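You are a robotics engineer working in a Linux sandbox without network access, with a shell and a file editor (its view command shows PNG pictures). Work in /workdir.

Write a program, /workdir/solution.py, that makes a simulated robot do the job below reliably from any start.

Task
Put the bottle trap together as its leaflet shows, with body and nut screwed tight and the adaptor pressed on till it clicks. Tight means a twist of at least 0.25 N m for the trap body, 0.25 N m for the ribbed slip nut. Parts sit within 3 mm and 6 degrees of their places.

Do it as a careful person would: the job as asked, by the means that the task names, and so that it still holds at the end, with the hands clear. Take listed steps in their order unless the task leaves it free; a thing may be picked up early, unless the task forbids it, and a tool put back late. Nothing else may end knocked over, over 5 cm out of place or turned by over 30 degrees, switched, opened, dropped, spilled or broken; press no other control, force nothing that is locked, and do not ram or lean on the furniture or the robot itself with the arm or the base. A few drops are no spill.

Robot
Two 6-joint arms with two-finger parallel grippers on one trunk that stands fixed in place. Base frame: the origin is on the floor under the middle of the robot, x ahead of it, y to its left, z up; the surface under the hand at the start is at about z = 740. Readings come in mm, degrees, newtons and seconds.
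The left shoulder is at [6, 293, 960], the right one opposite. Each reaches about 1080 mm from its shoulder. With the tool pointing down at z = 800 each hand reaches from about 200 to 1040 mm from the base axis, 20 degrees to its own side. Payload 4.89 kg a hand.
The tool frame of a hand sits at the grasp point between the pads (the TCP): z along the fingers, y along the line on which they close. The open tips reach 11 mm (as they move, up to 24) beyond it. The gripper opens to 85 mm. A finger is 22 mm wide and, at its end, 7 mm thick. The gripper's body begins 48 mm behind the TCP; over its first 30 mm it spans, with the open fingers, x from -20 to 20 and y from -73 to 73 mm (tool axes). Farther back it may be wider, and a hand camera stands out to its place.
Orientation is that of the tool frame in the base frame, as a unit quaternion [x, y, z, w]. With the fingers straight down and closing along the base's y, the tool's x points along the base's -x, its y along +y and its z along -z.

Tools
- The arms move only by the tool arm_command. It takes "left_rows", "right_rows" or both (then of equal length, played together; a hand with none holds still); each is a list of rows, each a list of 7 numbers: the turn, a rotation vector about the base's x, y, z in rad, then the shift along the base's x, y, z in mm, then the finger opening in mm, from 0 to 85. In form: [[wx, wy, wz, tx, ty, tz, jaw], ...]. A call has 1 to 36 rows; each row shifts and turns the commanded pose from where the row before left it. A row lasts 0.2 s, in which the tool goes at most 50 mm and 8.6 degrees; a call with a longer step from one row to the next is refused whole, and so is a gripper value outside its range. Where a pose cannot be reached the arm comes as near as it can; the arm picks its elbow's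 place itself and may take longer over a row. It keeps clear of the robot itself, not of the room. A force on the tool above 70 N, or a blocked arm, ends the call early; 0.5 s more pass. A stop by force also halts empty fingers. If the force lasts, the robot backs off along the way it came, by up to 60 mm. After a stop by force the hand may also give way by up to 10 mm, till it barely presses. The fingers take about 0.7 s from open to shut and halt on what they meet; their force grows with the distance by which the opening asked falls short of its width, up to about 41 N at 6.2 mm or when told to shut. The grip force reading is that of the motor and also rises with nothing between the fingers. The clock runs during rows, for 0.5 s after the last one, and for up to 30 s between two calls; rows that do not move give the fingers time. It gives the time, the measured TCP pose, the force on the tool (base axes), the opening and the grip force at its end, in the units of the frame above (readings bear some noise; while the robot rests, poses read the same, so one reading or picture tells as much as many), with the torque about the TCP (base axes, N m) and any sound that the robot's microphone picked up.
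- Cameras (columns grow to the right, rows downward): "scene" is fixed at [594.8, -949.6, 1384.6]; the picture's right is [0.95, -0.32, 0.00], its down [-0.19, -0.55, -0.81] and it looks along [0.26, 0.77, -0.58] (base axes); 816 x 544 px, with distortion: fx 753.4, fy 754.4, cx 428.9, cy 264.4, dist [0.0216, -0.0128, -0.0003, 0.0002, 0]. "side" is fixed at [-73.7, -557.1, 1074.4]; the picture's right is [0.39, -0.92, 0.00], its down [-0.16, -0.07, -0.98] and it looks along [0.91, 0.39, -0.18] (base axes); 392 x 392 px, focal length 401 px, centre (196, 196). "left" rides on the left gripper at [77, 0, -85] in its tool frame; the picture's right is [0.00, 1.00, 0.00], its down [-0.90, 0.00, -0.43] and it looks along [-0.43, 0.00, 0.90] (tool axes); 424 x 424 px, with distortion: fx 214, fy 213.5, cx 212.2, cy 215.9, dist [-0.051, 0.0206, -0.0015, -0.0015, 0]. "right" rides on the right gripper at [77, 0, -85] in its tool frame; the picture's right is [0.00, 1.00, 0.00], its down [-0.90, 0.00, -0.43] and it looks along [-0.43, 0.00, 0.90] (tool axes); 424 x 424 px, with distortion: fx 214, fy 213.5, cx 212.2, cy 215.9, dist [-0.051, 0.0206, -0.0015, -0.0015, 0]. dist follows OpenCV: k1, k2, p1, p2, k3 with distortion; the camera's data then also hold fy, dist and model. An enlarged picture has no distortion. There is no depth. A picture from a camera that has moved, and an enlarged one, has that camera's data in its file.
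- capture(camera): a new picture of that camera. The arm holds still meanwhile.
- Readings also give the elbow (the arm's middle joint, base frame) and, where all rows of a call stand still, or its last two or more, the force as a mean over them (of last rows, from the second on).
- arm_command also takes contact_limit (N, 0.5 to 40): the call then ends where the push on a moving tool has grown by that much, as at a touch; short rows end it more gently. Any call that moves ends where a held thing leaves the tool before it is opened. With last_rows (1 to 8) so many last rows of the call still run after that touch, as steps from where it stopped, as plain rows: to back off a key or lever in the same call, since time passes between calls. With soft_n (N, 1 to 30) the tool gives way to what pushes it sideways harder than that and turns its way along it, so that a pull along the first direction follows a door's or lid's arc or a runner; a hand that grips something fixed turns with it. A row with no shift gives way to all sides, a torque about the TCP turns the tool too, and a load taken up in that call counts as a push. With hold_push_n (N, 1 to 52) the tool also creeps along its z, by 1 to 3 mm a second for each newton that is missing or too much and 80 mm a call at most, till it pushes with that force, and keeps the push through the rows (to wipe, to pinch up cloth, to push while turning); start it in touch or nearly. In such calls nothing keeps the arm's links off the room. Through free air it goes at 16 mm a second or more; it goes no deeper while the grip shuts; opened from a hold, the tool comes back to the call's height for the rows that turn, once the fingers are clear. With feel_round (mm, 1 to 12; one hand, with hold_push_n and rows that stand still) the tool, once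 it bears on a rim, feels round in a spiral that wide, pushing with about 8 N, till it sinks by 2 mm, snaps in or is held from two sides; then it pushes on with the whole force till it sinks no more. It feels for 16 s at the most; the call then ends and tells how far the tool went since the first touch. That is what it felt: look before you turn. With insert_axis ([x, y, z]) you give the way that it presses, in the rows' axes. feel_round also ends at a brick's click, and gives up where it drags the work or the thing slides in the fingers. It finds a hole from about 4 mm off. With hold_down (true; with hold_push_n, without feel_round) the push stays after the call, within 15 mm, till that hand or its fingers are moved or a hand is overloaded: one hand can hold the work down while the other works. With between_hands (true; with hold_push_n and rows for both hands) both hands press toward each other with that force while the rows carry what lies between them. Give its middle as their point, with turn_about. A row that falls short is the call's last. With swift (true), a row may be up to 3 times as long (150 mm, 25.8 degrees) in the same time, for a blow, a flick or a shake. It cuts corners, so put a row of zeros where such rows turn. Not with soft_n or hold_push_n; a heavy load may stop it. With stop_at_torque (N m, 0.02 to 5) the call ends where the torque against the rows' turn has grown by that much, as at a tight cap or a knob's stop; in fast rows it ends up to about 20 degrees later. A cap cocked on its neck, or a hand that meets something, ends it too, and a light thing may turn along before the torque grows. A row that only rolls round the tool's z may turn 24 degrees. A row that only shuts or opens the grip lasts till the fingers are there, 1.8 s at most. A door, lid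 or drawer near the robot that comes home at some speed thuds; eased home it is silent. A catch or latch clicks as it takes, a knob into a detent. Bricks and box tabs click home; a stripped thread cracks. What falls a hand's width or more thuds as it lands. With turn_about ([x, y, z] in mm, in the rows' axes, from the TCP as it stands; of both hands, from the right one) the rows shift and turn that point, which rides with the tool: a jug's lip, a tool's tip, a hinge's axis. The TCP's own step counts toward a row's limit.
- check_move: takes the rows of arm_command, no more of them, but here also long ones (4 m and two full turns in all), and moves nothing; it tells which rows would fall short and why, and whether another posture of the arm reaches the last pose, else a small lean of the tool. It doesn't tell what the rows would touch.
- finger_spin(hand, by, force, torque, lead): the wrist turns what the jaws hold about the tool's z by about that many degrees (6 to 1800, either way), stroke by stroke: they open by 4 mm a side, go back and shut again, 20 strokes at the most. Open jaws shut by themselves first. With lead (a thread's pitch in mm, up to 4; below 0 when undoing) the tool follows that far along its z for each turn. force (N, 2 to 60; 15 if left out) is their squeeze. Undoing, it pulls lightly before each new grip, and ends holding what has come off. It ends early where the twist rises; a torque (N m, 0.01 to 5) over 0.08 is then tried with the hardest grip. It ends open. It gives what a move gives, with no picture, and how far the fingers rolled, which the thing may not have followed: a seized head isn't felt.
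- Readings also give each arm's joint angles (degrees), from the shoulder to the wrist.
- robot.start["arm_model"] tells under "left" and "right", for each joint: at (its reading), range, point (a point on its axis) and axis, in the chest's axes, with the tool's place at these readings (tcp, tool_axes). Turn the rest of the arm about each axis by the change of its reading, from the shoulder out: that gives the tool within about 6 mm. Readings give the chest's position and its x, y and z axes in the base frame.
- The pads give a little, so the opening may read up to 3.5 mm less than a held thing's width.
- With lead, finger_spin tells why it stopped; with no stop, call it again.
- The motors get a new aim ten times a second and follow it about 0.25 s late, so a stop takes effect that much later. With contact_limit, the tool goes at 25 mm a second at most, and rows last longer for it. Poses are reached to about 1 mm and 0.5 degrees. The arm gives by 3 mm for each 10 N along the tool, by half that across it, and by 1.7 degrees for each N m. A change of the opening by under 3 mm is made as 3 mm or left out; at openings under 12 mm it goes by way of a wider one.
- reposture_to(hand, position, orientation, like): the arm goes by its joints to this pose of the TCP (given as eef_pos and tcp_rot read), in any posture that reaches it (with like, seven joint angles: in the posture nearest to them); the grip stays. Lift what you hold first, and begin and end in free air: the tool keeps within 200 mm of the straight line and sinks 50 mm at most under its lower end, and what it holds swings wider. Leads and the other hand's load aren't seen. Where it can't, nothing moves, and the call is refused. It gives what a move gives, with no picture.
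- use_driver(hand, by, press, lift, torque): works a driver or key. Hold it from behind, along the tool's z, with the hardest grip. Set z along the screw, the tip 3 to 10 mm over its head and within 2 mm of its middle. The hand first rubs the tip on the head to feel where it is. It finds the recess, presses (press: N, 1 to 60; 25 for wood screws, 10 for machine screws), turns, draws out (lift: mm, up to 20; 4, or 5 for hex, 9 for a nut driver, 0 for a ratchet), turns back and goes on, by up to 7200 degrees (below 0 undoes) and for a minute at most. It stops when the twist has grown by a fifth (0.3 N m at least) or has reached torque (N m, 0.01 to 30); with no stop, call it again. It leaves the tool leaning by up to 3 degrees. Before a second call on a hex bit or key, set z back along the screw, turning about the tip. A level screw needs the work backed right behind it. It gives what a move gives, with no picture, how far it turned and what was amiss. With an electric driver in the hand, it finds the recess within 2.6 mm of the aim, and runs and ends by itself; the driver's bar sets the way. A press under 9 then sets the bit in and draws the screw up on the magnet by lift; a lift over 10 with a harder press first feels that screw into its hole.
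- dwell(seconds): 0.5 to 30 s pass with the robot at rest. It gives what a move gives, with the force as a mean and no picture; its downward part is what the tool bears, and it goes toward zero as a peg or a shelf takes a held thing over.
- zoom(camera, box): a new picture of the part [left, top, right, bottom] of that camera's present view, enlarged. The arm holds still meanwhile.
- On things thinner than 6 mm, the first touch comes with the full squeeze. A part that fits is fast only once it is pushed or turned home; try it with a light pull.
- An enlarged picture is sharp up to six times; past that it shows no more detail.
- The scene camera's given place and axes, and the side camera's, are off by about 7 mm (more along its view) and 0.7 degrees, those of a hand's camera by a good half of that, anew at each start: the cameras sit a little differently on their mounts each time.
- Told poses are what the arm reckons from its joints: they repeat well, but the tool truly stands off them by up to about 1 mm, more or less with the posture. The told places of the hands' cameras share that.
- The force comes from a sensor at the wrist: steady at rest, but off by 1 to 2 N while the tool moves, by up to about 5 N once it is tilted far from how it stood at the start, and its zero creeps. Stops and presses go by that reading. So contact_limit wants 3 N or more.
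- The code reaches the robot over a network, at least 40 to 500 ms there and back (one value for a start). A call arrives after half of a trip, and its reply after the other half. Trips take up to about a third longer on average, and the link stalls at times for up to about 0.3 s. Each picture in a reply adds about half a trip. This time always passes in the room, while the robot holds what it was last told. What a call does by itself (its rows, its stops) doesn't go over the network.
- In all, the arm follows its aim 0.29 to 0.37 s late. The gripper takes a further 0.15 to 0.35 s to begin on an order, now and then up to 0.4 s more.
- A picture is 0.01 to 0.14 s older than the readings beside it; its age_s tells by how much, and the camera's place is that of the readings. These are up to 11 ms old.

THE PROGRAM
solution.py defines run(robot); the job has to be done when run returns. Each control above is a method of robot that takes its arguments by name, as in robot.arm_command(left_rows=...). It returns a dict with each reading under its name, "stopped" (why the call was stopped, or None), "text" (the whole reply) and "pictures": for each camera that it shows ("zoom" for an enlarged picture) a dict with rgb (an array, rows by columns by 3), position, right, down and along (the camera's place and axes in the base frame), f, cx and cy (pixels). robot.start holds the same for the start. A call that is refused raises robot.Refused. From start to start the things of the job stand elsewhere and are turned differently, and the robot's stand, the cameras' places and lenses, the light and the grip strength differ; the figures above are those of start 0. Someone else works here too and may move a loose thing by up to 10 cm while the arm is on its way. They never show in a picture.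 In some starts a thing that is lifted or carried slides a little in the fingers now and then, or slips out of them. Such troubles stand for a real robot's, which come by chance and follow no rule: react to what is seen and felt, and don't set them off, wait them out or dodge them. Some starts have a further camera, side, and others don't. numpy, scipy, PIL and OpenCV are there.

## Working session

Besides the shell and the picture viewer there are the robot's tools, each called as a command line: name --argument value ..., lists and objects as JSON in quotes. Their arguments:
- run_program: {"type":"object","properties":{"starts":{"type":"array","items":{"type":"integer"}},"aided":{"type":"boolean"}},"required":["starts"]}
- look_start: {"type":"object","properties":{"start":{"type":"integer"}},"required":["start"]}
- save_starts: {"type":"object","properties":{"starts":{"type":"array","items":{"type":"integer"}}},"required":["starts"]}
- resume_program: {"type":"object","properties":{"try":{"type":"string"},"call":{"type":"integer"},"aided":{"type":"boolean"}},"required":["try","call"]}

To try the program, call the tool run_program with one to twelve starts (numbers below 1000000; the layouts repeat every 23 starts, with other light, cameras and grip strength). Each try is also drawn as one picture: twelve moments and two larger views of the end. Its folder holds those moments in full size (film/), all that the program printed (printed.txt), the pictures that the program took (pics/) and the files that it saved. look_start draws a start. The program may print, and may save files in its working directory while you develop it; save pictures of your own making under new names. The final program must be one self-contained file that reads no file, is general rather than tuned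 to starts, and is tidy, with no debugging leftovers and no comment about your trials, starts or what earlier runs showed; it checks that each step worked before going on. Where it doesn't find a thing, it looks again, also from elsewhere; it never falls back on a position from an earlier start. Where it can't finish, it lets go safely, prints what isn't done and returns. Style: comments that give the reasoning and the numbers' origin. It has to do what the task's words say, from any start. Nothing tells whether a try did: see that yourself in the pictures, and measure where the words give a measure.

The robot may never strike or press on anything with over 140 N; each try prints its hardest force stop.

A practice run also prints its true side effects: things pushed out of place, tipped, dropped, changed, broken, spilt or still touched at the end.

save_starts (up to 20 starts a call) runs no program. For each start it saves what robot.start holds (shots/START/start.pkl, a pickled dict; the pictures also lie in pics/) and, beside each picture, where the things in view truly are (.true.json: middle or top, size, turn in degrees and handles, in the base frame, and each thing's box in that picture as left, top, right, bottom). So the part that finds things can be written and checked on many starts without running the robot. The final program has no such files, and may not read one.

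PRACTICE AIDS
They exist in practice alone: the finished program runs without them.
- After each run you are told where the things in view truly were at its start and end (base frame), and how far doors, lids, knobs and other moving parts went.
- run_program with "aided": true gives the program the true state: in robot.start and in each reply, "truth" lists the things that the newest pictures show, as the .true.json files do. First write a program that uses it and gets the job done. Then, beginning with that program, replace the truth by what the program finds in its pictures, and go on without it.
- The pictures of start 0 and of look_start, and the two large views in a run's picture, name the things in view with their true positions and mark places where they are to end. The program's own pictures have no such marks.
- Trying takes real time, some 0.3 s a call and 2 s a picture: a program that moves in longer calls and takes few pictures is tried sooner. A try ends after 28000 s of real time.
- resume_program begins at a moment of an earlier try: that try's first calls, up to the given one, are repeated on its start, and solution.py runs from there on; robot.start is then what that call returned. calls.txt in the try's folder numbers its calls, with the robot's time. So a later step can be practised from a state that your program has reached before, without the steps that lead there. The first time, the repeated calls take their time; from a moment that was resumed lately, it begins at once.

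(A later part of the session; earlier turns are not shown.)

```bash
cd /workdir/dev; cat src/35_arm.py src/40_room.py
```

```text
# ---------------------------------------------------------------------------
# The arm
# ---------------------------------------------------------------------------

ROLL_LIMIT = 166.0  # the last joint's range is 175 either way
LIMB_RADIUS = 58.0  # of the joints' housings
STIFFNESS = 1.9  # N for each mm by which the aim lies beyond what the tool bears on


def tip_depth(gap):
    """How far the fingertips reach past the TCP: they swing on links 57 mm long."""
    return 11 + 57.15 * (np.sqrt(1 - ((gap / 2 - 5) / 57.15) ** 2) - 0.755)


def hand_boxes(gap):
    """The hand as boxes in (x, |y|, z) of the tool frame: their low and high corners.

    The first three are the finger, then come the gripper's body, the wrist and the camera.
    """
    y, tip = gap / 2, tip_depth(gap)
    boxes = np.array([
        [(-11, y, tip - 5), (11, y + 9, tip)],
        [(-11, y, tip - 40), (11, y + 14.5, tip - 5)],
        [(-20, y, -48), (20, min(73, y + 42), tip - 38)],
        [(-20, -1, -78), (20, min(73, y + 56), -48)],
        [(-38, -1, -105), (38, 50, -67)],
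        [(-66, -1, -190), (45, 45, -105)],
        [(35, -1, -128), (100, 16, -78)]], float)
    return boxes[:, 0], boxes[:, 1]


class Hand:
    """A hand as something that is in the way or in the view, like a Solid."""

    radius, reach, height = 0.0, 220.0, 0.0

    def __init__(self, gap):
        self.low, self.high = hand_boxes(gap)
        half = np.vstack([grid(*(np.linspace(a, b, int((b - a) / 14) + 2) for a, b in zip(low, high)))
                          for low, high in zip(self.low, self.high)])
        self.skin = np.vstack([half, half * [1, -1, 1]])

    def hides(self, points, eye):
        apart = length(eye - eye.clip(self.low, self.high)) > 18  # A camera doesn't see its own housing.
        hidden = np.zeros(len(points), bool)
        for mirror in ([1, 1, 1], [1, -1, 1]):
            a, b = ((corner[apart, None] - eye * mirror) / ((points - eye) * mirror + 1e-9)
                    for corner in (self.low - 0.8, self.high + 0.8))
            hidden |= (np.minimum(a, b).max(axis=2).clip(0) < np.maximum(a, b).min(axis=2).clip(None, 1)).any(axis=0)
        return hidden


class Arm:
    """One arm: its kinematics, its moves and its camera."""

    def __init__(self, robot, side):
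        self.robot, self.side, self.readings, self.zero = robot, side, {}, 0.0
        self.note(robot.start)
        self.opening = min(85.0, self.gap)
        model = robot.start["arm_model"][side]
        joints = np.vstack([model["point"], model["tcp"]]) + robot.start["chest position"]
        hinge = np.array(model["axis"][1])
        self.base = joints[0]
        # The shoulder, elbow and wrist lie in parallel planes, each offset from the base's axis.
        self.offsets = (joints[2:6] - self.base) @ hinge
        self.upper, self.fore = length(np.cross(joints[3:5] - joints[2:4], hinge))
        self.knuckle = length(np.cross(joints[7] - joints[5], self.pose.z))
        self.hand = (joints[7] - joints[5]) @ self.pose.z
        self.lens = Picture(robot.start["pictures"][side])
        self.mount = self.pose.inverse() @ self.lens.camera

    def note(self, reply):
        prefix = self.side + "_"
        self.readings.update({key[len(prefix):]: value for key, value in reply.items() if key.startswith(prefix)})
        self.pose = Frame(self.readings["eef_pos"], Rotation.from_quat(self.readings["tcp_rot"]).as_matrix())
        self.gap = self.readings["finger_gap"]
        self.push = self.readings["force"][2] - self.zero
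        return reply

    # Kinematics

    def plane(self, p, z):
        """For a TCP and tool axis: the wrist's centre, the hinge axis and the last link's direction."""
        wrist = p - self.hand * z
        out = wrist - self.base
        bearing = np.arctan2(out[1], out[0]) - np.arcsin(np.clip(self.offsets[3] / length(out[:2]), -1, 1))
        hinge = np.array([-np.sin(bearing), np.cos(bearing), 0])
        return wrist, hinge, unit(np.cross(z, hinge))

    def roll(self, pose):
        """The last joint's angle, anticlockwise as seen from behind the hand."""
        link = self.plane(pose.p, pose.z)[2]
        return heading([-link @ pose.x, -link @ pose.y])

    def posed(self, p, roll, z=-UP):
        link = self.plane(np.asarray(p, float), z)[2]
        return Frame(p, np.column_stack([-link, np.cross(link, z), z]) @ about("z", -roll))

    def limbs(self, pose):
        """Points along the arm's links, elbow up; None if the pose is out of reach."""
        wrist, hinge, link = self.plane(pose.p, pose.z)
        knuckle = wrist - self.knuckle * link
        chord = knuckle - self.offsets[3] * hinge - self.base
        far = length(chord)
        # The last 8 mm of the reach take the elbow's last 16 degrees, where it steers badly.
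        if not 200 < far < self.upper + self.fore - 8 or abs(self.roll(pose)) > ROLL_LIMIT + 3:
            return None
        along = (far ** 2 + self.upper ** 2 - self.fore ** 2) / (2 * far)
        elbow = (along * chord + np.sqrt(self.upper ** 2 - along ** 2) * np.cross(chord, hinge)) / far
        forearm = self.base + self.offsets[1] * hinge + np.linspace(elbow, chord, 6)
        return np.vstack([forearm, knuckle, wrist])

    def between(self, a, b, step=35.0, turn=7.5):
        """Poses from a to b. Going by the last joint's angle keeps off its end stop."""
        rolls, tilt = (self.roll(a), self.roll(b)), angle(a.z, b.z)
        count = max(1, int(np.ceil(max(length(b.p - a.p) / step, np.hypot(rolls[1] - rolls[0], tilt) / turn))))
        while True:
            poses = [a] + [self.posed(a.p + s * (b.p - a.p), rolls[0] + s * (rolls[1] - rolls[0]),
                                      rotation(np.radians(s * tilt) * unit(np.cross(a.z, b.z))) @ a.z)
                           for s in np.arange(1, count + 1) / count]
            if min(np.sum(m.R * n.R) for m, n in zip(poses, poses[1:])) > 1 + 2 * np.cos(np.radians(turn + 0.5)):
                return poses[1:]
            count += 1 + count // 10

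    # Moves

    def play(self, rows, **options):
        """Run rows of a turn and a shift; tells why they were stopped, if they were."""
        for k in range(0, len(rows), 36):
            batch = [[*map(float, row), float(self.opening)] for row in rows[k:k + 36]]
            self.reply = self.note(self.robot.arm_command(**{self.side + "_rows": batch}, **options))
            if self.reply["stopped"]:
                return self.reply["stopped"]
            if "out of reach" in self.reply["text"]:
                raise Setback("the arm could not reach a pose")
        return None

    def follow(self, poses, **options):
        poses = [self.pose, *poses]
        return self.play([np.r_[Rotation.from_matrix(b.R @ a.R.T).as_rotvec(), b.p - a.p]
                          for a, b in zip(poses, poses[1:] + poses[-1:])], **options)

    def move(self, *stations, step=35.0, turn=7.5):
        legs = zip([self.pose, *stations], stations)
        stopped = self.follow([pose for a, b in legs for pose in self.between(a, b, step, turn)])
        if stopped:
            raise Setback(stopped)

    def settle(self, pose):
        """Make up for what a move fell short by. The joints stick and slip by half a millimetre."""
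        for _ in range(2):
            miss = pose.p - self.pose.p
            if length(miss) > 0.7:
                self.shift(0.7 * miss)

    def feel(self, pose, step=4.0, limit=5.0):
        """Go toward a pose till something is touched; tells whether it was."""
        stopped = self.follow(self.between(self.pose, pose, step), contact_limit=limit)
        if stopped and "left the tool" in stopped:
            raise Setback(stopped)
        return bool(stopped)

    def shift(self, by, step=4.0):
        """Shift the arm's aim, which under a load lies beyond the measured pose."""
        count = int(length(by) / step) + 1
        return self.play([np.r_[0, 0, 0, by / count]] * count + [np.zeros(6)])

    def ease(self):
        """Take the push off. The aim stays where it is put, so the hand would drop as it opens."""
        if self.push > 2:
            self.shift(UP * (self.push - 1) / STIFFNESS, step=8.0)

    def tare(self):
        """Take the present readings for no load, since the sensor's zero creeps."""
        self.zero, self.push = self.readings["force"][2], 0.0

    def fingers(self, opening):
        self.opening = opening
        self.play(np.zeros((3, 6)))

    # The hand's camera

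    def picture(self, points=None):
        """The camera's whole view, or an enlarged picture of the part that holds the points."""
        if points is None:
            reply = self.robot.capture(camera=self.side)
        else:
            self.lens.camera = self.pose @ self.mount
            reply = self.robot.zoom(camera=self.side, box=self.lens.box(points))
        pose, hand, eye = self.pose, Hand(self.gap), self.mount.p
        return Picture(reply["pictures"][self.side if points is None else "zoom"], pose @ self.mount,
                       lambda points: hand.hides(pose.into(points), eye))

    def calibrate(self, groups):
        """Correct the camera's mount till each group of sightings shows one place on the table; gives those."""
        sightings = [(k, s) for k, group in enumerate(groups) for s in group]
        poses = [s.picture.camera @ self.mount.inverse() for _, s in sightings]
        # A sighting is good to half a pixel across the view and, going by size, to 1 % along it.
        rays = [s.frame.p - s.picture.camera.p for _, s in sightings]
        scatters = [(0.1 + 0.5 / s.picture.scale(s.frame.p)) ** 2 * np.eye(3) + 0.01 ** 2 * np.outer(ray, ray)
                    for (_, s), ray in zip(sightings, rays)]
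        weights = np.linalg.inv(np.linalg.cholesky(scatters))

        def mount(x):
            return self.mount @ Frame(x[:3], rotation(np.radians(x[3:6])))

        def misfit(x):
            errors = [weight @ ((pose @ mount(x)).out(s.picture.camera.into(s.frame.p)) - [*x[6 + 2 * k:8 + 2 * k], TABLE])
                      for (k, s), pose, weight in zip(sightings, poses, weights)]
            return np.r_[np.ravel(errors), x[:3] / 8.0, x[3:6] / 0.5]

        x = np.r_[np.zeros(6), np.ravel([group[0].frame.p[:2] for group in groups])]
        for loss in ("soft_l1", "cauchy"):
            x = least_squares(misfit, x, loss=loss).x
        LOG("mount", x[:6], np.median(np.abs(misfit(x))), misfit(x)[-15:-6])
        self.mount = mount(x)
        return x[6:].reshape(-1, 2)


# ---------------------------------------------------------------------------
# The workplace
# ---------------------------------------------------------------------------

# Measured from the middle of the red mat, with x toward the leaflet and y toward the wall.
MAT_HALF = np.array([184.0, 166.0])
TABLE_FROM, TABLE_TO = np.array([-215.0, -188.0]), np.array([250.0, 232.0])
WALL_Y = 244.0
LEAFLET_FOOT, LEAFLET_TOP = np.array([250.0, 0.0, 0.0]), np.array([404.0, 0.0, 255.0])


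def find_mat(pictures):
    """The mat's frame and how well it shows, from its red edge against the green table."""
    cell = 4.0
    xs, ys = np.arange(150, 1300, cell), np.arange(-850, 850, cell)
    points = grid(xs, ys, [TABLE])
    slopes = np.zeros((len(xs), len(ys), 2), np.float32)
    for picture in pictures:
        redness = sample(cv2.GaussianBlur(picture.log, (0, 0), 1.0) @ np.float32([1, -2, 1]),
                         picture.pixels(points).reshape(len(xs), len(ys), 2))
        slope = np.stack(np.gradient(cv2.GaussianBlur(redness, (0, 0), 1.5)), axis=2)
        # The edge gives about 0.1 a cell; stronger colours must not count for more.
        slopes += slope / (length(slope)[..., None] + 0.05) * picture.shows(points).reshape(len(xs), -1, 1)
    ticks = span(length(MAT_HALF) + 10, cell)
    best = (-np.inf, None)
    for yaw in range(-90, 90):
        R = about("z", yaw)
        inside = (MAT_HALF - np.abs(grid(ticks, ticks) @ R[:2, :2])).min(axis=1).reshape(len(ticks), -1)
        pattern = np.stack(np.gradient(np.clip(inside / cell + 0.5, 0, 1)), axis=2).astype(np.float32)
        scores = cv2.matchTemplate(slopes, pattern / length(pattern).sum(), cv2.TM_CCORR)
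        i, j = np.unravel_index(scores.argmax(), scores.shape)
        mat = Frame((xs[i] - ticks[0], ys[j] - ticks[0], TABLE), R)
        # The wall and the leaflet are on the two sides that face away from the robot.
        if (mat.into(np.zeros(3))[:2] < 0).all() and scores[i, j] > best[0]:
            best = (scores[i, j], mat)
    return best


STANDING = np.array([9, 9, 0.5, 0.3, 0.3, 5])  # play of a thing that stands on the table


class Bench:
    """The table with what stands on it."""

    def __init__(self, mat):
        self.mat, self.things, self.hands = mat, {}, []

    def others(self, *solids):
        return [(solid, frame) for solid, frame in self.things.items() if solid not in solids] + self.hands

    def places(self, step):
        return self.mat.out(grid(*(np.arange(a, b, step) for a, b in zip(TABLE_FROM, TABLE_TO - 10)), [0]))

    def survey(self, pictures, solids, play=STANDING):
        """Look for solids all over the table, enter those that are found and give their sightings."""
        claims = []
        for solid in solids:
            seen = [s for picture in pictures for s in search(picture, solid, self.places(2.0), play, self.others())]
            for sighting in seen:
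                group = [s for s in seen if length(s.frame.p - sighting.frame.p) < 20]
                claims.append((length([s.merit for s in group]), max(group, key=lambda s: s.merit), group))
        groups = []
        # One part's circles can pass for another's, so each place goes to its strongest claim.
        for merit, best, group in sorted(claims, key=lambda claim: -claim[0]):
            taken = any(length(frame.p - best.frame.p) < solid.radius + best.solid.radius - 12
                        for solid, frame in self.others())
            if merit > 0.2 and best.solid not in self.things and not taken:
                self.things[best.solid] = best.frame
                groups.append(group)
        return groups

    def track(self, picture, solid, within=6.0, play=STANDING):
        """The best sighting of a thing close to where it is entered, if there is any."""
        frame = self.things[solid]
        places = grid(frame.p[0] + span(within, 2.0), frame.p[1] + span(within, 2.0), [TABLE])
        if in_sight(picture, picture.trace(solid, frame, 6.0)[0], self.others(solid)).mean() < 0.3:
            return None
        return next(iter(search(picture, solid, places, play, self.others(solid), [Frame(R=frame.R)], count=2)), None)

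    def review(self, picture, solids):
        """Bring those things that a picture shows up to date, and strike out those that are gone."""
        confirmed = []
        for solid in solids:
            frame, seen = self.things[solid], self.track(picture, solid)
            if seen and seen.merit > 0.15:
                self.things[solid] = seen.frame
                confirmed.append(solid)
            elif in_sight(picture, picture.trace(solid, frame, 6.0)[0], self.others(solid)).mean() > 0.75:
                LOG("   gone", solid.name, seen and (seen.merit, seen.support))
                del self.things[solid]
        return confirmed

    def room(self, points):
        """How far points are from the wall and from the leaflet, which leans back on a stand."""
        local = self.mat.into(points)
        face = np.cross(unit(LEAFLET_TOP - LEAFLET_FOOT), [0, 1, 0])
        leaflet = np.maximum((local - LEAFLET_FOOT) @ face, local[..., 2] - LEAFLET_TOP[2])
        return np.minimum(WALL_Y - local[..., 1], leaflet)

    def off_table(self, points):
        """How far points are above the table or beyond its near edge."""
        local = self.mat.into(points)
        return np.maximum(local[..., 2], TABLE_FROM[0] - 12 - local[..., 0])

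    def clearance(self, arm, pose, gap, target=None, load=None):
        """The room to spare round the arm, the hand and its load; below zero, the pose won't do.

        The fingers may touch the target. Margins: 12 mm to the room, which is known from the
        mat to about 6 mm, and 4 mm to the things, which are known to 2 mm.
        """
        limbs = arm.limbs(pose)
        if limbs is None:
            return -np.inf
        low, high = hand_boxes(gap)
        corners = low[:, None] + (high - low)[:, None] * grid([0, 1], [1], [0, 1])
        corners = pose.out(np.concatenate([corners, corners * [1, -1, 1]], axis=1))
        spare = [self.room(limbs).min() - LIMB_RADIUS - 12, self.off_table(limbs).min() - LIMB_RADIUS - 12,
                 self.room(corners).min() - 12, self.off_table(corners[2:]).min() - 6]
        if load is not None:
            spare.append(self.room(pose.out(load)).min() - 3)
        for solid, frame in self.others():
            if min(spare) < 0:
                break
            points = frame.out(solid.skin)
            local = pose.into(points)
            folded = np.column_stack([local[:, 0], np.abs(local[:, 1]), local[:, 2]])[:, None]
            first = 3 if solid is target else 0
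            spare.append(length(folded - folded.clip(low[first:], high[first:])).min() - 4)
            spare.append(length(points[::5, None] - limbs[-4:]).min() - LIMB_RADIUS - 8)
            if load is not None and solid is not target:
                spare.append(length(local[::2, None] - load[::3]).min() - 6)
        return min(spare)
```

```bash
cd /workdir/dev; cat src/60_job.py
```

```text
# ---------------------------------------------------------------------------
# Handling
# ---------------------------------------------------------------------------

class Grip:
    """How a part is held: between the heights low and high, with the fingers width apart, off its axis by offset."""

    def __init__(self, low, high, width, offset=0.0, inside=False):
        self.low, self.high, self.width, self.offset, self.inside = low, high, width, offset, inside
        self.loose = width + (-10.0 if inside else 11.0 if offset else 16.0)
        self.tight = width + 3.0 if inside else 0.0

    def pose(self, spin, lean):
        """The tool in the part's frame. It leans about a point up the pads, which are 22 wide."""
        R, up = about("z", spin) @ about("y", 180 + lean), min(8.0, (self.high - self.low) / 2)
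        cos, sin = np.cos(np.radians(lean)), np.sin(np.radians(lean))
        height = self.low + up * cos + 11 * abs(sin)
        # A ring is so low that only the lower corners of leaning fingers get at it.
        corner = 11 * sin * unit(R[:, 0] * [1, 1, 0]) if self.offset else 0.0
        return Frame(height * UP + self.offset * R[:, 1] + corner - (tip_depth(self.width) - up) * R[:, 2], R)


# On the four outer corners of the fingers the soft rings stay round and centre
# themselves. They stand out 3.5 mm under the tips, so that they are over their
# neck before the tips meet its rim. The nut is held high, to keep the palm off the tube.
GRIPS = {BOWL: Grip(43, 56, 52), SIEVE: Grip(55, 70, 17), SEAL: Grip(3.5, 7, 34.5, inside=True),
         BODY: Grip(65, 80, 39), TUBE: Grip(68, 90, 32), WASHER: Grip(3.5, 7, 10.7, inside=True),
         NUT: Grip(13.5, 22, 49), ADAPTOR: Grip(19, 36, 49)}
# A pinch of its wall makes a ring oval, but will do to move it, also with the hand leaning.
PINCHES = {SEAL: Grip(1.5, 7, 5.5, offset=27), WASHER: Grip(1.5, 7, 6, offset=15.5)}

# The height of each part's foot above the bowl's in the finished trap.
SEATS = {BOWL: 0.0, SIEVE: 4.0, SEAL: 33.8, BODY: 41.0, TUBE: 99.0, WASHER: 121.0, NUT: 110.5, ADAPTOR: 172.7}

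# A height clear of all loose things, wherever somebody may have put them meanwhile.
SKYLINE = TABLE + TUBE.height + 14


def joined(parts):
    """The trap as far as it is built from these parts."""
    return Solid("trap", *[(shape, place + SEATS[part] * UP) for part in parts for shape, place in part.pieces])


class Handler:
    """Finds things on the bench, picks them up and sets them down."""

    def __init__(self, robot):
        self.robot = robot
        self.scene = Picture(robot.start["pictures"]["scene"])
        self.bench = Bench(find_mat([Picture(robot.start["pictures"][name]) for name in ("scene", "left", "right")])[1])
        self.things = self.bench.things
        self.arm, self.helper = sorted((Arm(robot, side) for side in ("left", "right")),
                                       key=lambda arm: length(arm.base - self.bench.mat.p))
        self.expected = list(PARTS)  # what should be somewhere on the table
        self.reserved = []  # places to be kept free, each with its radius
        self.held = self.grip = self.in_hand = None

    # Getting about

    @property
    def load(self):
        return self.in_hand.out(self.held.skin) if self.held else None

    @property
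    def trap(self):
        return self.expected[0]

    @property
    def loose(self):
        return [solid for solid in self.things if solid is not self.trap or not self.bench.hands]

    @property
    def headroom(self):
        return max(SKYLINE, TABLE + self.trap.height + 14)

    def home(self, roll, height):
        return self.arm.posed([*self.bench.mat.out([-50, -30, 0])[:2], height], roll)

    def spare(self, stations, gap, target=None, load=None):
        """The least clearance on the way through some stations."""
        least = np.inf
        for a, b in zip(stations, stations[1:]):
            for pose in self.arm.between(a, b, 25.0, 15.0)[::-1]:
                least = min(least, self.bench.clearance(self.arm, pose, gap, target, load))
                if least < 0:
                    return least
        return least

    def travel(self, goal):
        """Go up, across above the skyline and down; over the trap or by the table's middle if need be."""
        arm, load = self.arm, self.load
        gap = arm.gap if self.held else arm.opening
        lowest = load if self.held else np.array([[0, 0, tip_depth(0)]])

        def raised(pose, height, way=UP):
            return pose + way * max(0.0, height - pose.out(lowest)[:, 2].min()) / max(way[2], 0.3)

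        def exit_from(pose):
            inward = unit((self.home(0, 0).p - pose.p) * [1, 1, 0])
            exits = [raised(pose, SKYLINE, way) for way in (UP, -pose.z, UP + 0.5 * inward, UP + 1.2 * inward)]
            return next((end for end in exits if self.spare([pose, end], gap, load=load) >= 0), pose)

        a, b, high = exit_from(arm.pose), exit_from(goal), max(self.headroom, TABLE + 160)
        line = arm.between(a, b, 15.0)
        hops = [raised(pose, high) for pose in (line[len(line) // 2], a, b)]
        middles = [raised(self.home(arm.roll(end), end.p[2]), high) for end in (a, b)]
        for detour in ([], *([pose] for pose in hops + middles), hops[1:], middles, [hops[1], *middles],
                       [*middles, hops[2]], [hops[1], *middles, hops[2]]):
            stations = [arm.pose, a, *detour, b, goal]
            stations = [n for m, n in zip(stations, stations[1:]) if length(m.p - n.p) + np.abs(m.R - n.R).max() > 1e-3]
            if self.spare([arm.pose, *stations], gap, load=load) >= -1.5:
                return arm.move(*stations)
        raise Setback("the arm has no clear way")

    def withdraw(self):
        """Back the empty hand out along its fingers till it is above what it has let go."""
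        arm = self.arm
        over_trap = self.trap in self.things and length((arm.pose.p - self.things[self.trap].p)[:2]) < 50
        rise = (self.headroom if over_trap else SKYLINE) + tip_depth(0) - arm.pose.p[2]
        for way in (-arm.pose.z, unit(UP + 0.3 * unit((arm.base - arm.pose.p) * [1, 1, 0]))):
            goal = arm.pose + way * rise / max(way[2], 0.5)
            if rise > 1 and arm.limbs(goal) is not None:
                return arm.move(goal, step=25.0)

    # Finding things

    def overviews(self, height, rolls):
        self.arm.opening = 85.0
        for roll in rolls:
            self.travel(self.home(roll, height))
            yield self.arm.picture()

    def settle_in(self):
        """Park the helper, find the parts and calibrate the hand's camera on them."""
        arm, helper, bench = self.arm, self.helper, self.bench
        high = TABLE + 360
        helper.move(helper.pose + UP * (high - helper.pose.p[2]), helper.posed([330, 0.36 * helper.base[1], high], 0))
        pictures = list(self.overviews(TABLE + 215, (0, -110, 110)))
        bench.mat = find_mat(pictures)[1]
        afloat = STANDING + [0, 0, 9, 0, 0, 0]
        self.things.clear()
        groups = bench.survey(pictures, self.expected, afloat)
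        LOG("survey", [(g[0].solid.name, len(g), round(float(max(s.merit for s in g)), 2)) for g in groups])
        # Close views of one part from three sides fix the camera across its view, and
        # the parallax between those from aside and from right above fixes it along the view.
        for solid in sorted(self.things, key=lambda solid: length(self.things[solid].p - self.home(0, TABLE).p)):
            close = []
            for roll, back in ((120, 0), (120, 77), (0, 77), (0, -25), (-120, 0), (-120, 77)):
                pose = arm.posed([*self.things[solid].p[:2], SKYLINE + tip_depth(0)], roll)
                pose += -back * pose.x
                if bench.clearance(arm, pose, arm.gap) < 0:
                    continue
                self.travel(pose)
                seen = bench.track(arm.picture(surround(solid, self.things[solid], 10)), solid, 20.0, afloat)
                if not seen or seen.merit < 0.2:
                    break
                close.append(seen)
            if len(close) >= 4:
                for group, place in zip(groups, arm.calibrate(groups + [close])):
                    self.things[group[0].solid] = Frame([*place, TABLE], self.things[group[0].solid].R)
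                return
        raise Setback("no part shows well enough to calibrate the hand's camera")

    def lost(self):
        return [solid for solid in self.expected if solid not in self.things and solid is not self.held]

    def further_views(self):
        yield from self.overviews(TABLE + 270, [np.clip(self.arm.roll(self.arm.pose), -120, 120)])
        self.scene.camera += self.bench.mat.p - find_mat([self.scene])[1].p
        box = self.scene.box(self.bench.places(50.0) + 30 * UP)
        yield Picture(self.robot.zoom(camera="scene", box=box)["pictures"]["zoom"], self.scene.camera)
        yield from self.overviews(TABLE + 240, (-150, -50, 50, 150))

    def find_lost(self):
        """Look from more and more places for whatever is not where it was."""
        pictures = []
        for picture in self.further_views() if self.lost() else ():
            pictures.append(picture)
            LOG("   seeking", [solid.name for solid in self.lost()])
            self.bench.survey(pictures[-2:], self.lost())
            if not self.lost():
                break

    def glance(self):
        """Check the things in the hand camera's view; gives those that are where they were."""
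        picture = self.arm.picture()
        confirmed = self.bench.review(picture, self.loose)
        self.bench.survey([picture], self.lost())
        return confirmed

    def where(self, solid):
        if solid not in self.things:
            self.find_lost()
        if solid not in self.things:
            raise Setback(f"the {solid.name} is nowhere to be seen")
        return self.things[solid]

    # Picking up

    def approach(self, solid, pose):
        """The pose from which to look before gripping, and one with the tips just short of the part."""
        frame = self.things[solid]
        near = pose + pose.z * (pose.into(frame.out(solid.skin))[:, 2].min() - tip_depth(0) - 6)
        rise = max(20.0, SKYLINE - near.at(tip_depth(0))[2])
        return near + pose.z * rise / min(pose.z[2], -0.7), near

    def best_pose(self, solid, grip, leans):
        """The handiest pose of the tool for a grip, at the first of the leans that allows any."""
        arm, frame = self.arm, self.where(solid)
        for lean in leans:
            options = []
            for spin, signed in grid(range(0, 360, 15), sorted({lean, -lean})):
                pose = frame @ grip.pose(spin, signed)
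                spare = self.bench.clearance(arm, pose, grip.loose, solid) if pose.z[2] < -0.45 else -1
                if spare >= 0 and abs(arm.roll(pose)) < ROLL_LIMIT - 6:
                    spare = min(spare, self.spare([pose, self.approach(solid, pose)[0]], grip.loose, solid))
                    if spare >= 0:
                        options.append((abs(arm.roll(pose) - arm.roll(arm.pose)) / 20 - min(spare, 20), pose))
            if options:
                return min(options, key=lambda option: option[0])[1]
        return None

    def pick(self, solid, grip, pose):
        """Lift a thing, after a look from close by whether all is still where it was."""
        arm, planned = self.arm, self.things[solid]
        arm.opening = grip.loose
        self.travel(self.approach(solid, pose)[0])
        if solid not in self.glance() or self.lost():
            if self.things.get(solid) is planned:
                del self.things[solid]
            raise Setback("something has been moved")
        pose += (self.things[solid].at(grip.low) - planned.at(grip.low)) * [1, 1, 0]
        if self.spare([arm.pose, pose], grip.loose, solid) < -2:
            raise Setback(f"the way to the {solid.name} is not clear")
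        arm.move(self.approach(solid, pose)[1], step=25.0)
        if arm.feel(pose) and length(arm.pose.p - pose.p) > 2:
            del self.things[solid]
            raise Setback(f"the fingers met something on their way to the {solid.name}")
        arm.settle(pose)
        arm.fingers(grip.tight)
        LOG("picked", solid.name, pose.into(arm.pose.p), "lean", angle(pose.z, -UP), "roll", arm.roll(pose), S=arm)
        self.held, self.grip, self.in_hand = solid, grip, arm.pose.inverse() @ self.things.pop(solid)
        if abs(arm.gap - grip.width) > 3.5:
            arm.fingers(grip.loose)
            self.lose()
        arm.move(arm.pose + 8 * UP, step=4.0)

    def check_hold(self):
        if self.arm.gap < 2.5:
            self.lose()

    def lose(self):
        solid, self.held = self.held, None
        raise Setback(f"the {solid.name} is not in the fingers")

    def measure_held(self):
        """See how the load sits in the fingers, in which it may have slid or swivelled; tells if it showed."""
        self.check_hold()
        tool, solid, grip = self.arm.pose, self.held, self.grip
        frame, pivot = tool @ self.in_hand, (grip.low + grip.high) / 2
        picture = self.arm.picture(surround(solid, frame, 8))
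        swivels = [rotation(np.radians(a) * tool.y) @ frame.R for a in span(24, 4.0)]
        places = frame.at(pivot) + grid(span(8, 1.5), span(2, 1.5), np.arange(-4.5, 13, 1.5)) @ tool.R.T
        found = search(picture, solid, places, np.array([3, 3, 3, 5, 5, 5]), turns=[
            Frame(-pivot * R[:, 2], R) for R in swivels], count=3, step=1.5, pivot=pivot)
        unmoved = Sighting(picture, solid, frame, np.array([1, 1, 1, 2, 2, 5]), pivot=pivot)
        seen = max(found + [unmoved], key=lambda sighting: sighting.support + 0.04 * (sighting is unmoved))
        LOG("   held", solid.name, seen.support, unmoved.support, "moved", (seen.frame.p - frame.p) @ tool.R, "axis", np.degrees(seen.frame.z @ tool.R)[:2], V=(picture, seen))
        if seen.support > 0.35:
            self.in_hand = tool.inverse() @ seen.frame
        elif grip.inside:  # Only the picture tells of a ring, which is too soft to halt the fingers.
            self.arm.fingers(grip.loose)
            self.lose()
        return seen.support > 0.35

    # Setting down

    def holding_at(self, point, spin=0.0, height=0.0):
        """The tool's pose with the load upright and the point of its axis at that height in a place."""
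        tool = self.arm.pose
        R = about("z", spin) @ swing(tool.R @ self.in_hand.z, UP) @ tool.R
        return Frame(point - R @ self.in_hand.at(height), R)

    def let_go(self):
        self.arm.fingers(self.grip.loose)
        self.held = None

    def workable(self, p):
        """Whether the hand can turn right round over a place, and reach the finished trap's top."""
        local = self.bench.mat.into(p)[:2]
        return ((local > TABLE_FROM + 40).all() and self.bench.room(p + 200 * UP) > 118 and self.bench.room(p) > 50
                and all(Bench(self.bench.mat).clearance(self.arm, self.arm.posed(p + height * UP, 0), 60) >= 0
                        for height in (120, 260)))

    def free_spots(self):
        """Workable places for the load, the best first: roomy, and then close to where it is."""
        spots = np.array([p for p in self.bench.places(20.0) if self.workable(p)])
        taken = [(frame.at(solid.height / 2), solid.reach) for solid, frame in self.things.items()] + self.reserved
        room = np.min([length((spots - p)[:, :2]) - reach for p, reach in taken], axis=0) - self.held.reach
        order = np.argsort(length(spots - self.arm.pose.p) / 10 - room.clip(None, 45))
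        return spots[order[room[order] > 8]]

    def set_down(self, spots):
        """Stand the load upright on the first spot that will do, carrying it low where the way is clear."""
        arm, solid = self.arm, self.held
        self.measure_held()
        for spot in spots:
            poses = [self.holding_at(spot + 8 * UP, spin) for spin in range(0, 360, 20)]
            for pose in sorted(poses, key=lambda pose: abs(arm.roll(pose) - arm.roll(arm.pose)) + 2 * angle(pose.z, arm.pose.z)):
                way = [pose + 100 * UP, pose + -8 * UP, pose + -100 * pose.z]
                if self.spare(way, self.grip.loose) < 3 or self.spare(way[1::-1], arm.gap, load=self.load) < 3:
                    continue
                if (arm.pose @ self.in_hand).tilt < 10 and self.spare([arm.pose, pose], arm.gap, load=self.load) >= 0:
                    arm.move(pose, step=20.0)
                else:
                    self.travel(pose + 12 * UP)
                self.measure_held()
                arm.move(self.holding_at(spot + 5 * UP))
                arm.feel(self.holding_at(spot - 2 * UP), step=2.0)
                frame = arm.pose @ self.in_hand
                LOG("set down", solid.name, frame.p, frame.tilt, S=arm)
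                self.let_go()
                self.things[solid] = Frame([*frame.p[:2], TABLE], swing(frame.z, UP) @ frame.R)
                return self.withdraw()
        raise Setback(f"there is no place to set the {solid.name} down")

    def rehome(self, solid, spots=None):
        """Move a thing to a free spot; if it cannot be got at, move its nearest neighbour instead."""
        place = self.where(solid).p
        for thing in sorted(self.loose, key=lambda thing: length(self.things[thing].p - place))[:3]:
            grip = PINCHES.get(thing, GRIPS[thing])
            pose = self.best_pose(thing, grip, range(0, 57, 8))
            if pose:
                self.pick(thing, grip, pose)
                return self.set_down(spots if spots and thing is solid else self.free_spots())
        raise Setback(f"the {solid.name} is out of the hand's reach")


def surround(solid, frame, margin):
    """Points that enclose a placed solid with a margin."""
    return (frame.out(solid.skin[::4])[:, None] + margin * np.vstack([np.eye(3), -np.eye(3)])).reshape(-1, 3)
```

```bash
cd /workdir/dev; cat src/70_assembly.py; cat build.sh; ls
```

```text
# ---------------------------------------------------------------------------
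# The job
# ---------------------------------------------------------------------------

MATES = {SIEVE: BOWL, SEAL: BOWL, BODY: BOWL, TUBE: BODY, WASHER: TUBE, NUT: TUBE, ADAPTOR: TUBE}
# How far above its seat a part comes to rest when it is merely set on: on the start of
# its thread, or on the bead that it has to click over.
PROUD = {BODY: 6.0, NUT: 4.5, ADAPTOR: 5.0}
PITCH = 2.5
TIGHT = 0.4  # the 0.25 asked for, 0.05 that a thread takes to run, and a margin for the sensor
ATTEMPTS = 5
# The helper holds the bowl under its flange with the hand nearly level, so that it is clear of the
# outlet's sweep. Its wrist then needs to be beyond the table's edge: the bowl stands at this x of the mat.
DOCK_X = -155.0
DOCK_ROOM = 66.0  # what the outlet sweeps, with a margin


class Assembler(Handler):
    """Builds the trap up from the bowl, in the leaflet's order."""

    def __init__(self, robot):
        super().__init__(robot)
        self.built = [BOWL]

    def helper_way(self, place):
        """The helper's stations to a bowl: its tips end 7 mm past the axis, between the table and the flange."""
        R = self.bench.mat.R @ about("y", 100)
        pose = Frame(place + 14 * (UP - R[:, 2]), R)
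        return pose + (150 * UP - 120 * pose.z), pose + -70 * pose.z, pose

    def helper_reaches(self, place):
        helper, room, (above, before, pose) = self.helper, Bench(self.bench.mat), self.helper_way(place)
        way = [*helper.between(helper.pose, above), before, pose + 10 * UP]
        return all(room.clearance(helper, station, 70.0) >= 0 for station in way)

    def choose_dock(self):
        """The place for the bowl that needs the least clearing, and the things that crowd it."""
        options, bowl = [], self.where(BOWL).p
        places = self.bench.mat.out(grid([DOCK_X], span(135, 9.0), [0]))
        if length(places - bowl).min() < 8:
            places = np.vstack([bowl, places])
        for place in places:
            if self.workable(place) and self.helper_reaches(place):
                room = {solid: length((frame.out(solid.skin) - place)[:, :2]).min() - DOCK_ROOM
                        for solid, frame in self.bench.others(BOWL)}
                crowd = [solid for solid in room if room[solid] < 0]
                options.append((100 * len(crowd) - min(15, *room.values()) + min(length(place - bowl), 2) * 20
                                + length(place - bowl) / 30, place, crowd))
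        if not options:
            raise Setback("there is no place that both hands reach")
        return min(options, key=lambda option: option[0])[1:]

    def dock(self):
        """Stand the bowl by the table's edge and have the helper hold it there."""
        for _ in range(6):
            self.find_lost()
            place, crowd = self.choose_dock()
            LOG("dock", place, [solid.name for solid in crowd])
            self.reserved = [(place, DOCK_ROOM + 10)]
            if crowd:
                self.rehome(crowd[0])
            elif length(place - self.things[BOWL].p) > 1:
                self.rehome(BOWL, [place])
            else:
                self.travel(self.arm.posed(place + 210 * UP, self.arm.roll(self.arm.pose)))
                if BOWL in self.glance():
                    return self.hold_bowl()
        raise Setback("the bowl does not get to the table's edge")

    def hold_bowl(self):
        helper, (above, before, pose) = self.helper, self.helper_way(self.things[BOWL].p)
        helper.opening = 70.0
        helper.move(above, before)
        helper.feel(pose + UP, limit=8.0)
        helper.settle(pose)
        LOG("helper", pose.into(helper.pose.p), helper.readings["joint angles"], S=helper)
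        helper.fingers(0.0)
        LOG("helper", S=helper, T=(self.robot, "bowl"))
        if abs(helper.gap - GRIPS[BOWL].width) > 3:
            self.dismiss_helper()
            raise Setback("the helper did not get hold of the bowl")
        self.bench.hands = [(Hand(helper.gap), helper.pose)]

    def dismiss_helper(self):
        helper = self.helper
        helper.fingers(70.0)
        helper.move(helper.pose + -70 * helper.pose.z, helper.pose + (40 * UP - 120 * helper.pose.z), step=15.0)
        self.bench.hands = []

    def fetch(self, part):
        """Get the part into the fingers, held straight."""
        for _ in range(5):
            self.find_lost()
            if part is BODY and length(self.where(TUBE).p - self.where(self.trap).p) < DOCK_ROOM + TUBE.radius - 2:
                self.rehome(TUBE)  # It is tall enough for the outlet to sweep it over.
                continue
            pose = self.best_pose(part, GRIPS[part], [0])
            if pose:
                return self.pick(part, GRIPS[part], pose)
            self.rehome(part)
        raise Setback(f"the {part.name} cannot be gripped straight")

    # Looking at the trap

    def look_at_trap(self):
        """An enlarged picture of the trap, from which its place is brought up to date."""
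        picture = self.arm.picture(surround(self.trap, self.things[self.trap], 10))
        seen = self.bench.track(picture, self.trap, 4.0)
        LOG("   trap", seen and (seen.merit, seen.support, seen.shown, seen.frame.p - self.things[self.trap].p), V=(picture, seen))
        if not seen or seen.support < 0.2:
            raise Setback("the trap does not show in the helper's hand")
        self.things[self.trap] = seen.frame
        return picture

    def on_trap(self, picture, part, proud=0.0, play=0.7):
        """The sighting of one part on the trap. Only the tube sits loosely enough to lean."""
        trap, lean = self.things[self.trap], 2.0 if part in (TUBE, ADAPTOR) else 0.5
        others = [(other, trap + SEATS[other] * UP) for other in self.built if other is not part] + self.bench.hands
        return Sighting(picture, part, trap + (SEATS[part] + proud) * UP, np.array([0.7, 0.7, play, lean, lean, 1]), others)

    def sight(self, part):
        """Carry the part to beside the trap, with the camera right over it, and find the rim there."""
        arm, mate, trap, options = self.arm, MATES[part], self.things[self.trap], []
        for spin in range(0, 360, 15):
            over = self.holding_at([*trap.p[:2], self.headroom + 1], spin)
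            beside = over + unit(over.x * [1, 1, 0]) * -80
            down = self.holding_at(trap.at(SEATS[mate] + mate.height if self.grip.inside else SEATS[part]), spin)
            spare = min(self.bench.clearance(arm, beside, arm.gap, load=self.load),
                        self.bench.clearance(arm, over, arm.gap), self.bench.clearance(arm, down + 3 * UP, arm.gap + 16, self.trap))
            if spare >= 0 and abs(arm.roll(over)) < ROLL_LIMIT - 10:
                options.append((abs(arm.roll(over) - arm.roll(arm.pose)) / 10 - min(spare, 15), beside))
        if not options:
            raise Setback(f"the {part.name} cannot be put on as it is held")
        self.travel(min(options, key=lambda option: option[0])[1])
        rim = self.on_trap(self.look_at_trap(), mate)
        LOG("   rim", mate.name, rim.support, rim.frame.at(mate.height) - self.things[self.trap].p, rim.frame.tilt)
        return rim.frame.at(mate.height)

    # Putting on

    def put_on(self, part):
        arm, grip = self.arm, self.grip
        rim = self.sight(part)
        trap = self.things[self.trap]
        # The nut is wide inside up to its top, and only the hole there fits the tube closely.
        mouth = 20.0 if part is NUT else 0.0
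        for goal in (rim + UP * (self.headroom + mouth - rim[2]), rim + 4 * UP):
            if not self.measure_held() or angle(self.in_hand.z, -UP) > 10:
                raise Setback(f"the {part.name} sits askew in the fingers")
            arm.move(self.holding_at(goal, height=mouth), step=20.0)
        arm.settle(arm.pose + (rim + 4 * UP - (arm.pose @ self.in_hand).at(mouth)))
        LOG("   miss", rim + 4 * UP - (arm.pose @ self.in_hand).at(mouth), (arm.pose @ self.in_hand).tilt)
        arm.tare()
        rest = rim[2] - grip.low if grip.inside else TABLE + SEATS[part] + PROUD.get(part, 0.0)
        if not arm.feel(arm.pose + -11 * UP, step=2.0, limit=6.0) and not grip.inside:
            arm.feel(self.holding_at(trap.at(SEATS[part] - 3)), limit=6.0)
        proud = (arm.pose @ self.in_hand).p[2] - rest
        LOG("put", part.name, "proud", proud, (arm.pose @ self.in_hand).p - trap.p, S=arm)
        if proud > 2.5:
            arm.move(arm.pose + UP * (self.headroom - (arm.pose @ self.in_hand).p[2]), step=10.0)
            raise Setback(f"the {part.name} caught on its way down")
        arm.ease()
        if part not in PROUD:
            self.let_go()
        self.held = None
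        self.count_in(self.built + [part])

    def count_in(self, parts):
        """Take these parts for the trap, and the rest for loose."""
        frame = self.things.pop(self.trap)
        self.built, self.expected = parts, [joined(parts), *PARTS[len(parts):]]
        self.things[self.trap] = frame

    # Making fast

    def over_trap(self, height, opening, roll=None):
        """Bring the fingertips down the trap's axis to a height; tells by how much they fall short."""
        arm, trap = self.arm, self.things[self.trap]
        roll = arm.roll(arm.pose) if roll is None else roll
        goal = arm.posed(trap.at(height + tip_depth(opening)), np.clip(roll, -150, 150))
        arm.opening = opening
        self.travel(goal + UP * (self.trap.height + 8 - height))
        arm.tare()
        arm.feel(goal, limit=6.0)
        arm.ease()
        return arm.pose.p[2] - goal.p[2]

    def take_hold(self, part):
        """Grip a part that is on the trap, unless it is still held."""
        arm, grip = self.arm, GRIPS[part]
        if arm.opening > 0 or arm.gap < 2.5:
            self.over_trap(SEATS[part] + PROUD[part] + grip.low, grip.loose)
            arm.fingers(0.0)
        if abs(arm.gap - grip.width) > 3.5:
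            arm.fingers(grip.loose)
            raise Setback(f"the {part.name} is not on the trap")

    def screw(self, part):
        """Screw a part down; tells whether it took the full twist."""
        arm = self.arm
        self.take_hold(part)
        reply = arm.note(self.robot.finger_spin(hand=arm.side, by=1000, force=25, torque=TIGHT, lead=PITCH))
        LOG("spin", reply["stopped"], reply.get("fingers rolled"), reply.get("heard"), arm.pose.p[2], T=(self.robot, part.name, "bowl"))
        arm.opening = GRIPS[part].loose
        return "torque asked for" in (reply["stopped"] or "")

    def click(self, part):
        """Press the adaptor down; tells whether it was heard to click or bore more than a click takes."""
        arm = self.arm
        self.take_hold(part)
        for _ in range(6):
            arm.shift(-7 * UP, step=2.0)
            LOG("  push", S=arm)
            home = "heard" in arm.reply or arm.push > 28
            if home:
                break
        arm.ease()
        arm.fingers(GRIPS[part].loose)
        return home

    def coax(self, ring):
        """Work down a ring that hangs askew: spread it off the rim, then press on it at four places."""
        arm, grip, mate = self.arm, GRIPS[ring], MATES[ring]
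        self.over_trap(SEATS[mate] + mate.height + 0.5, grip.loose, -45)
        arm.fingers(grip.tight)
        arm.move(arm.posed(arm.pose.p, 45))
        arm.fingers(grip.loose)
        for roll in (45, -45):
            self.withdraw()
            short = self.over_trap(SEATS[ring] + ring.height + 1, 2 * ring.radius - 4, roll)
            LOG("   coax", short, S=arm, T=(self.robot, ring.name))
            arm.fingers(2 * ring.radius + 8)

    def seated(self, part):
        """Whether the part shows at its seat."""
        self.withdraw()
        self.arm.fingers(70.0)
        seen = self.on_trap(self.look_at_trap(), part, play=2.0)
        proud = seen.frame.p[2] - TABLE - SEATS[part]
        LOG("   seat", part.name, seen.merit, seen.support, seen.shown, proud, T=(self.robot, part.name))
        return seen.support > 0.35 and abs(proud) < 2.5 and (seen.merit > 0.12 or not GRIPS[part].inside)

    def fasten(self, part):
        firm = self.screw(part) if part in (BODY, NUT) else self.click(part) if part is ADAPTOR else True
        if self.seated(part) and firm:
            return
        if GRIPS[part].inside:
            self.coax(part)
            if self.seated(part):
                return
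        raise Setback(f"the {part.name} is not home")

    def add(self, part):
        LOG("STATE", J=self)
        if part not in self.built:
            self.fetch(part)
            self.put_on(part)
        LOG("STATE", J=self)
        self.fasten(part)

    def persist(self, step, *arguments):
        """Try a step till it works, starting afresh with an empty hand after each setback."""
        for left in range(ATTEMPTS, 0, -1):
            try:
                if self.held:
                    self.set_down(self.free_spots())
                self.withdraw()
                return step(*arguments)
            except Setback as trouble:
                LOG("SETBACK", trouble, S=self.arm, T=(self.robot, *[part.name for part in arguments or [BOWL]]), J=self)
                if left == 1 or "nowhere" in str(trouble):
                    raise

    def build(self):
        self.persist(self.settle_in)
        LOG("STATE", J=self)
        self.persist(self.dock)
        for part in PARTS[1:]:
            self.persist(self.add, part)
        self.dismiss_helper()


def run(robot):
    try:
        Assembler(robot).build()
    except Setback as trouble:
        print("Not done:", trouble)
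#!/bin/bash
# build.sh dev [extra.py] | final
cd /workdir/dev
if [ "$1" = final ]; then cat src/*.py | grep -v '^ *LOG(' > ../solution.py; else cat src/*.py $2 devlog.py > ../solution.py; fi
python -c "import ast;ast.parse(open('/workdir/solution.py').read())"; wc -l ../solution.py; date
St.pkl
V.pkl
ba.py
ba2.py
build.sh
common.py
det.pkl
devlog.py
ed.py
exp1.py
geofit.py
lg.sh
lib.py
m1.png
m2.png
mini.py
mont.py
ov0.png
ov1.png
ov2.png
ov3.png
overview.py
rect.py
shapes_old.py
show.py
src
src_old1
t_box.py
t_c16.py
t_cal.py
t_det.py
t_det2.py
t_mat.py
t_out.py
t_plan.py
t_v.py
tri.py
v.py
x1.py
```

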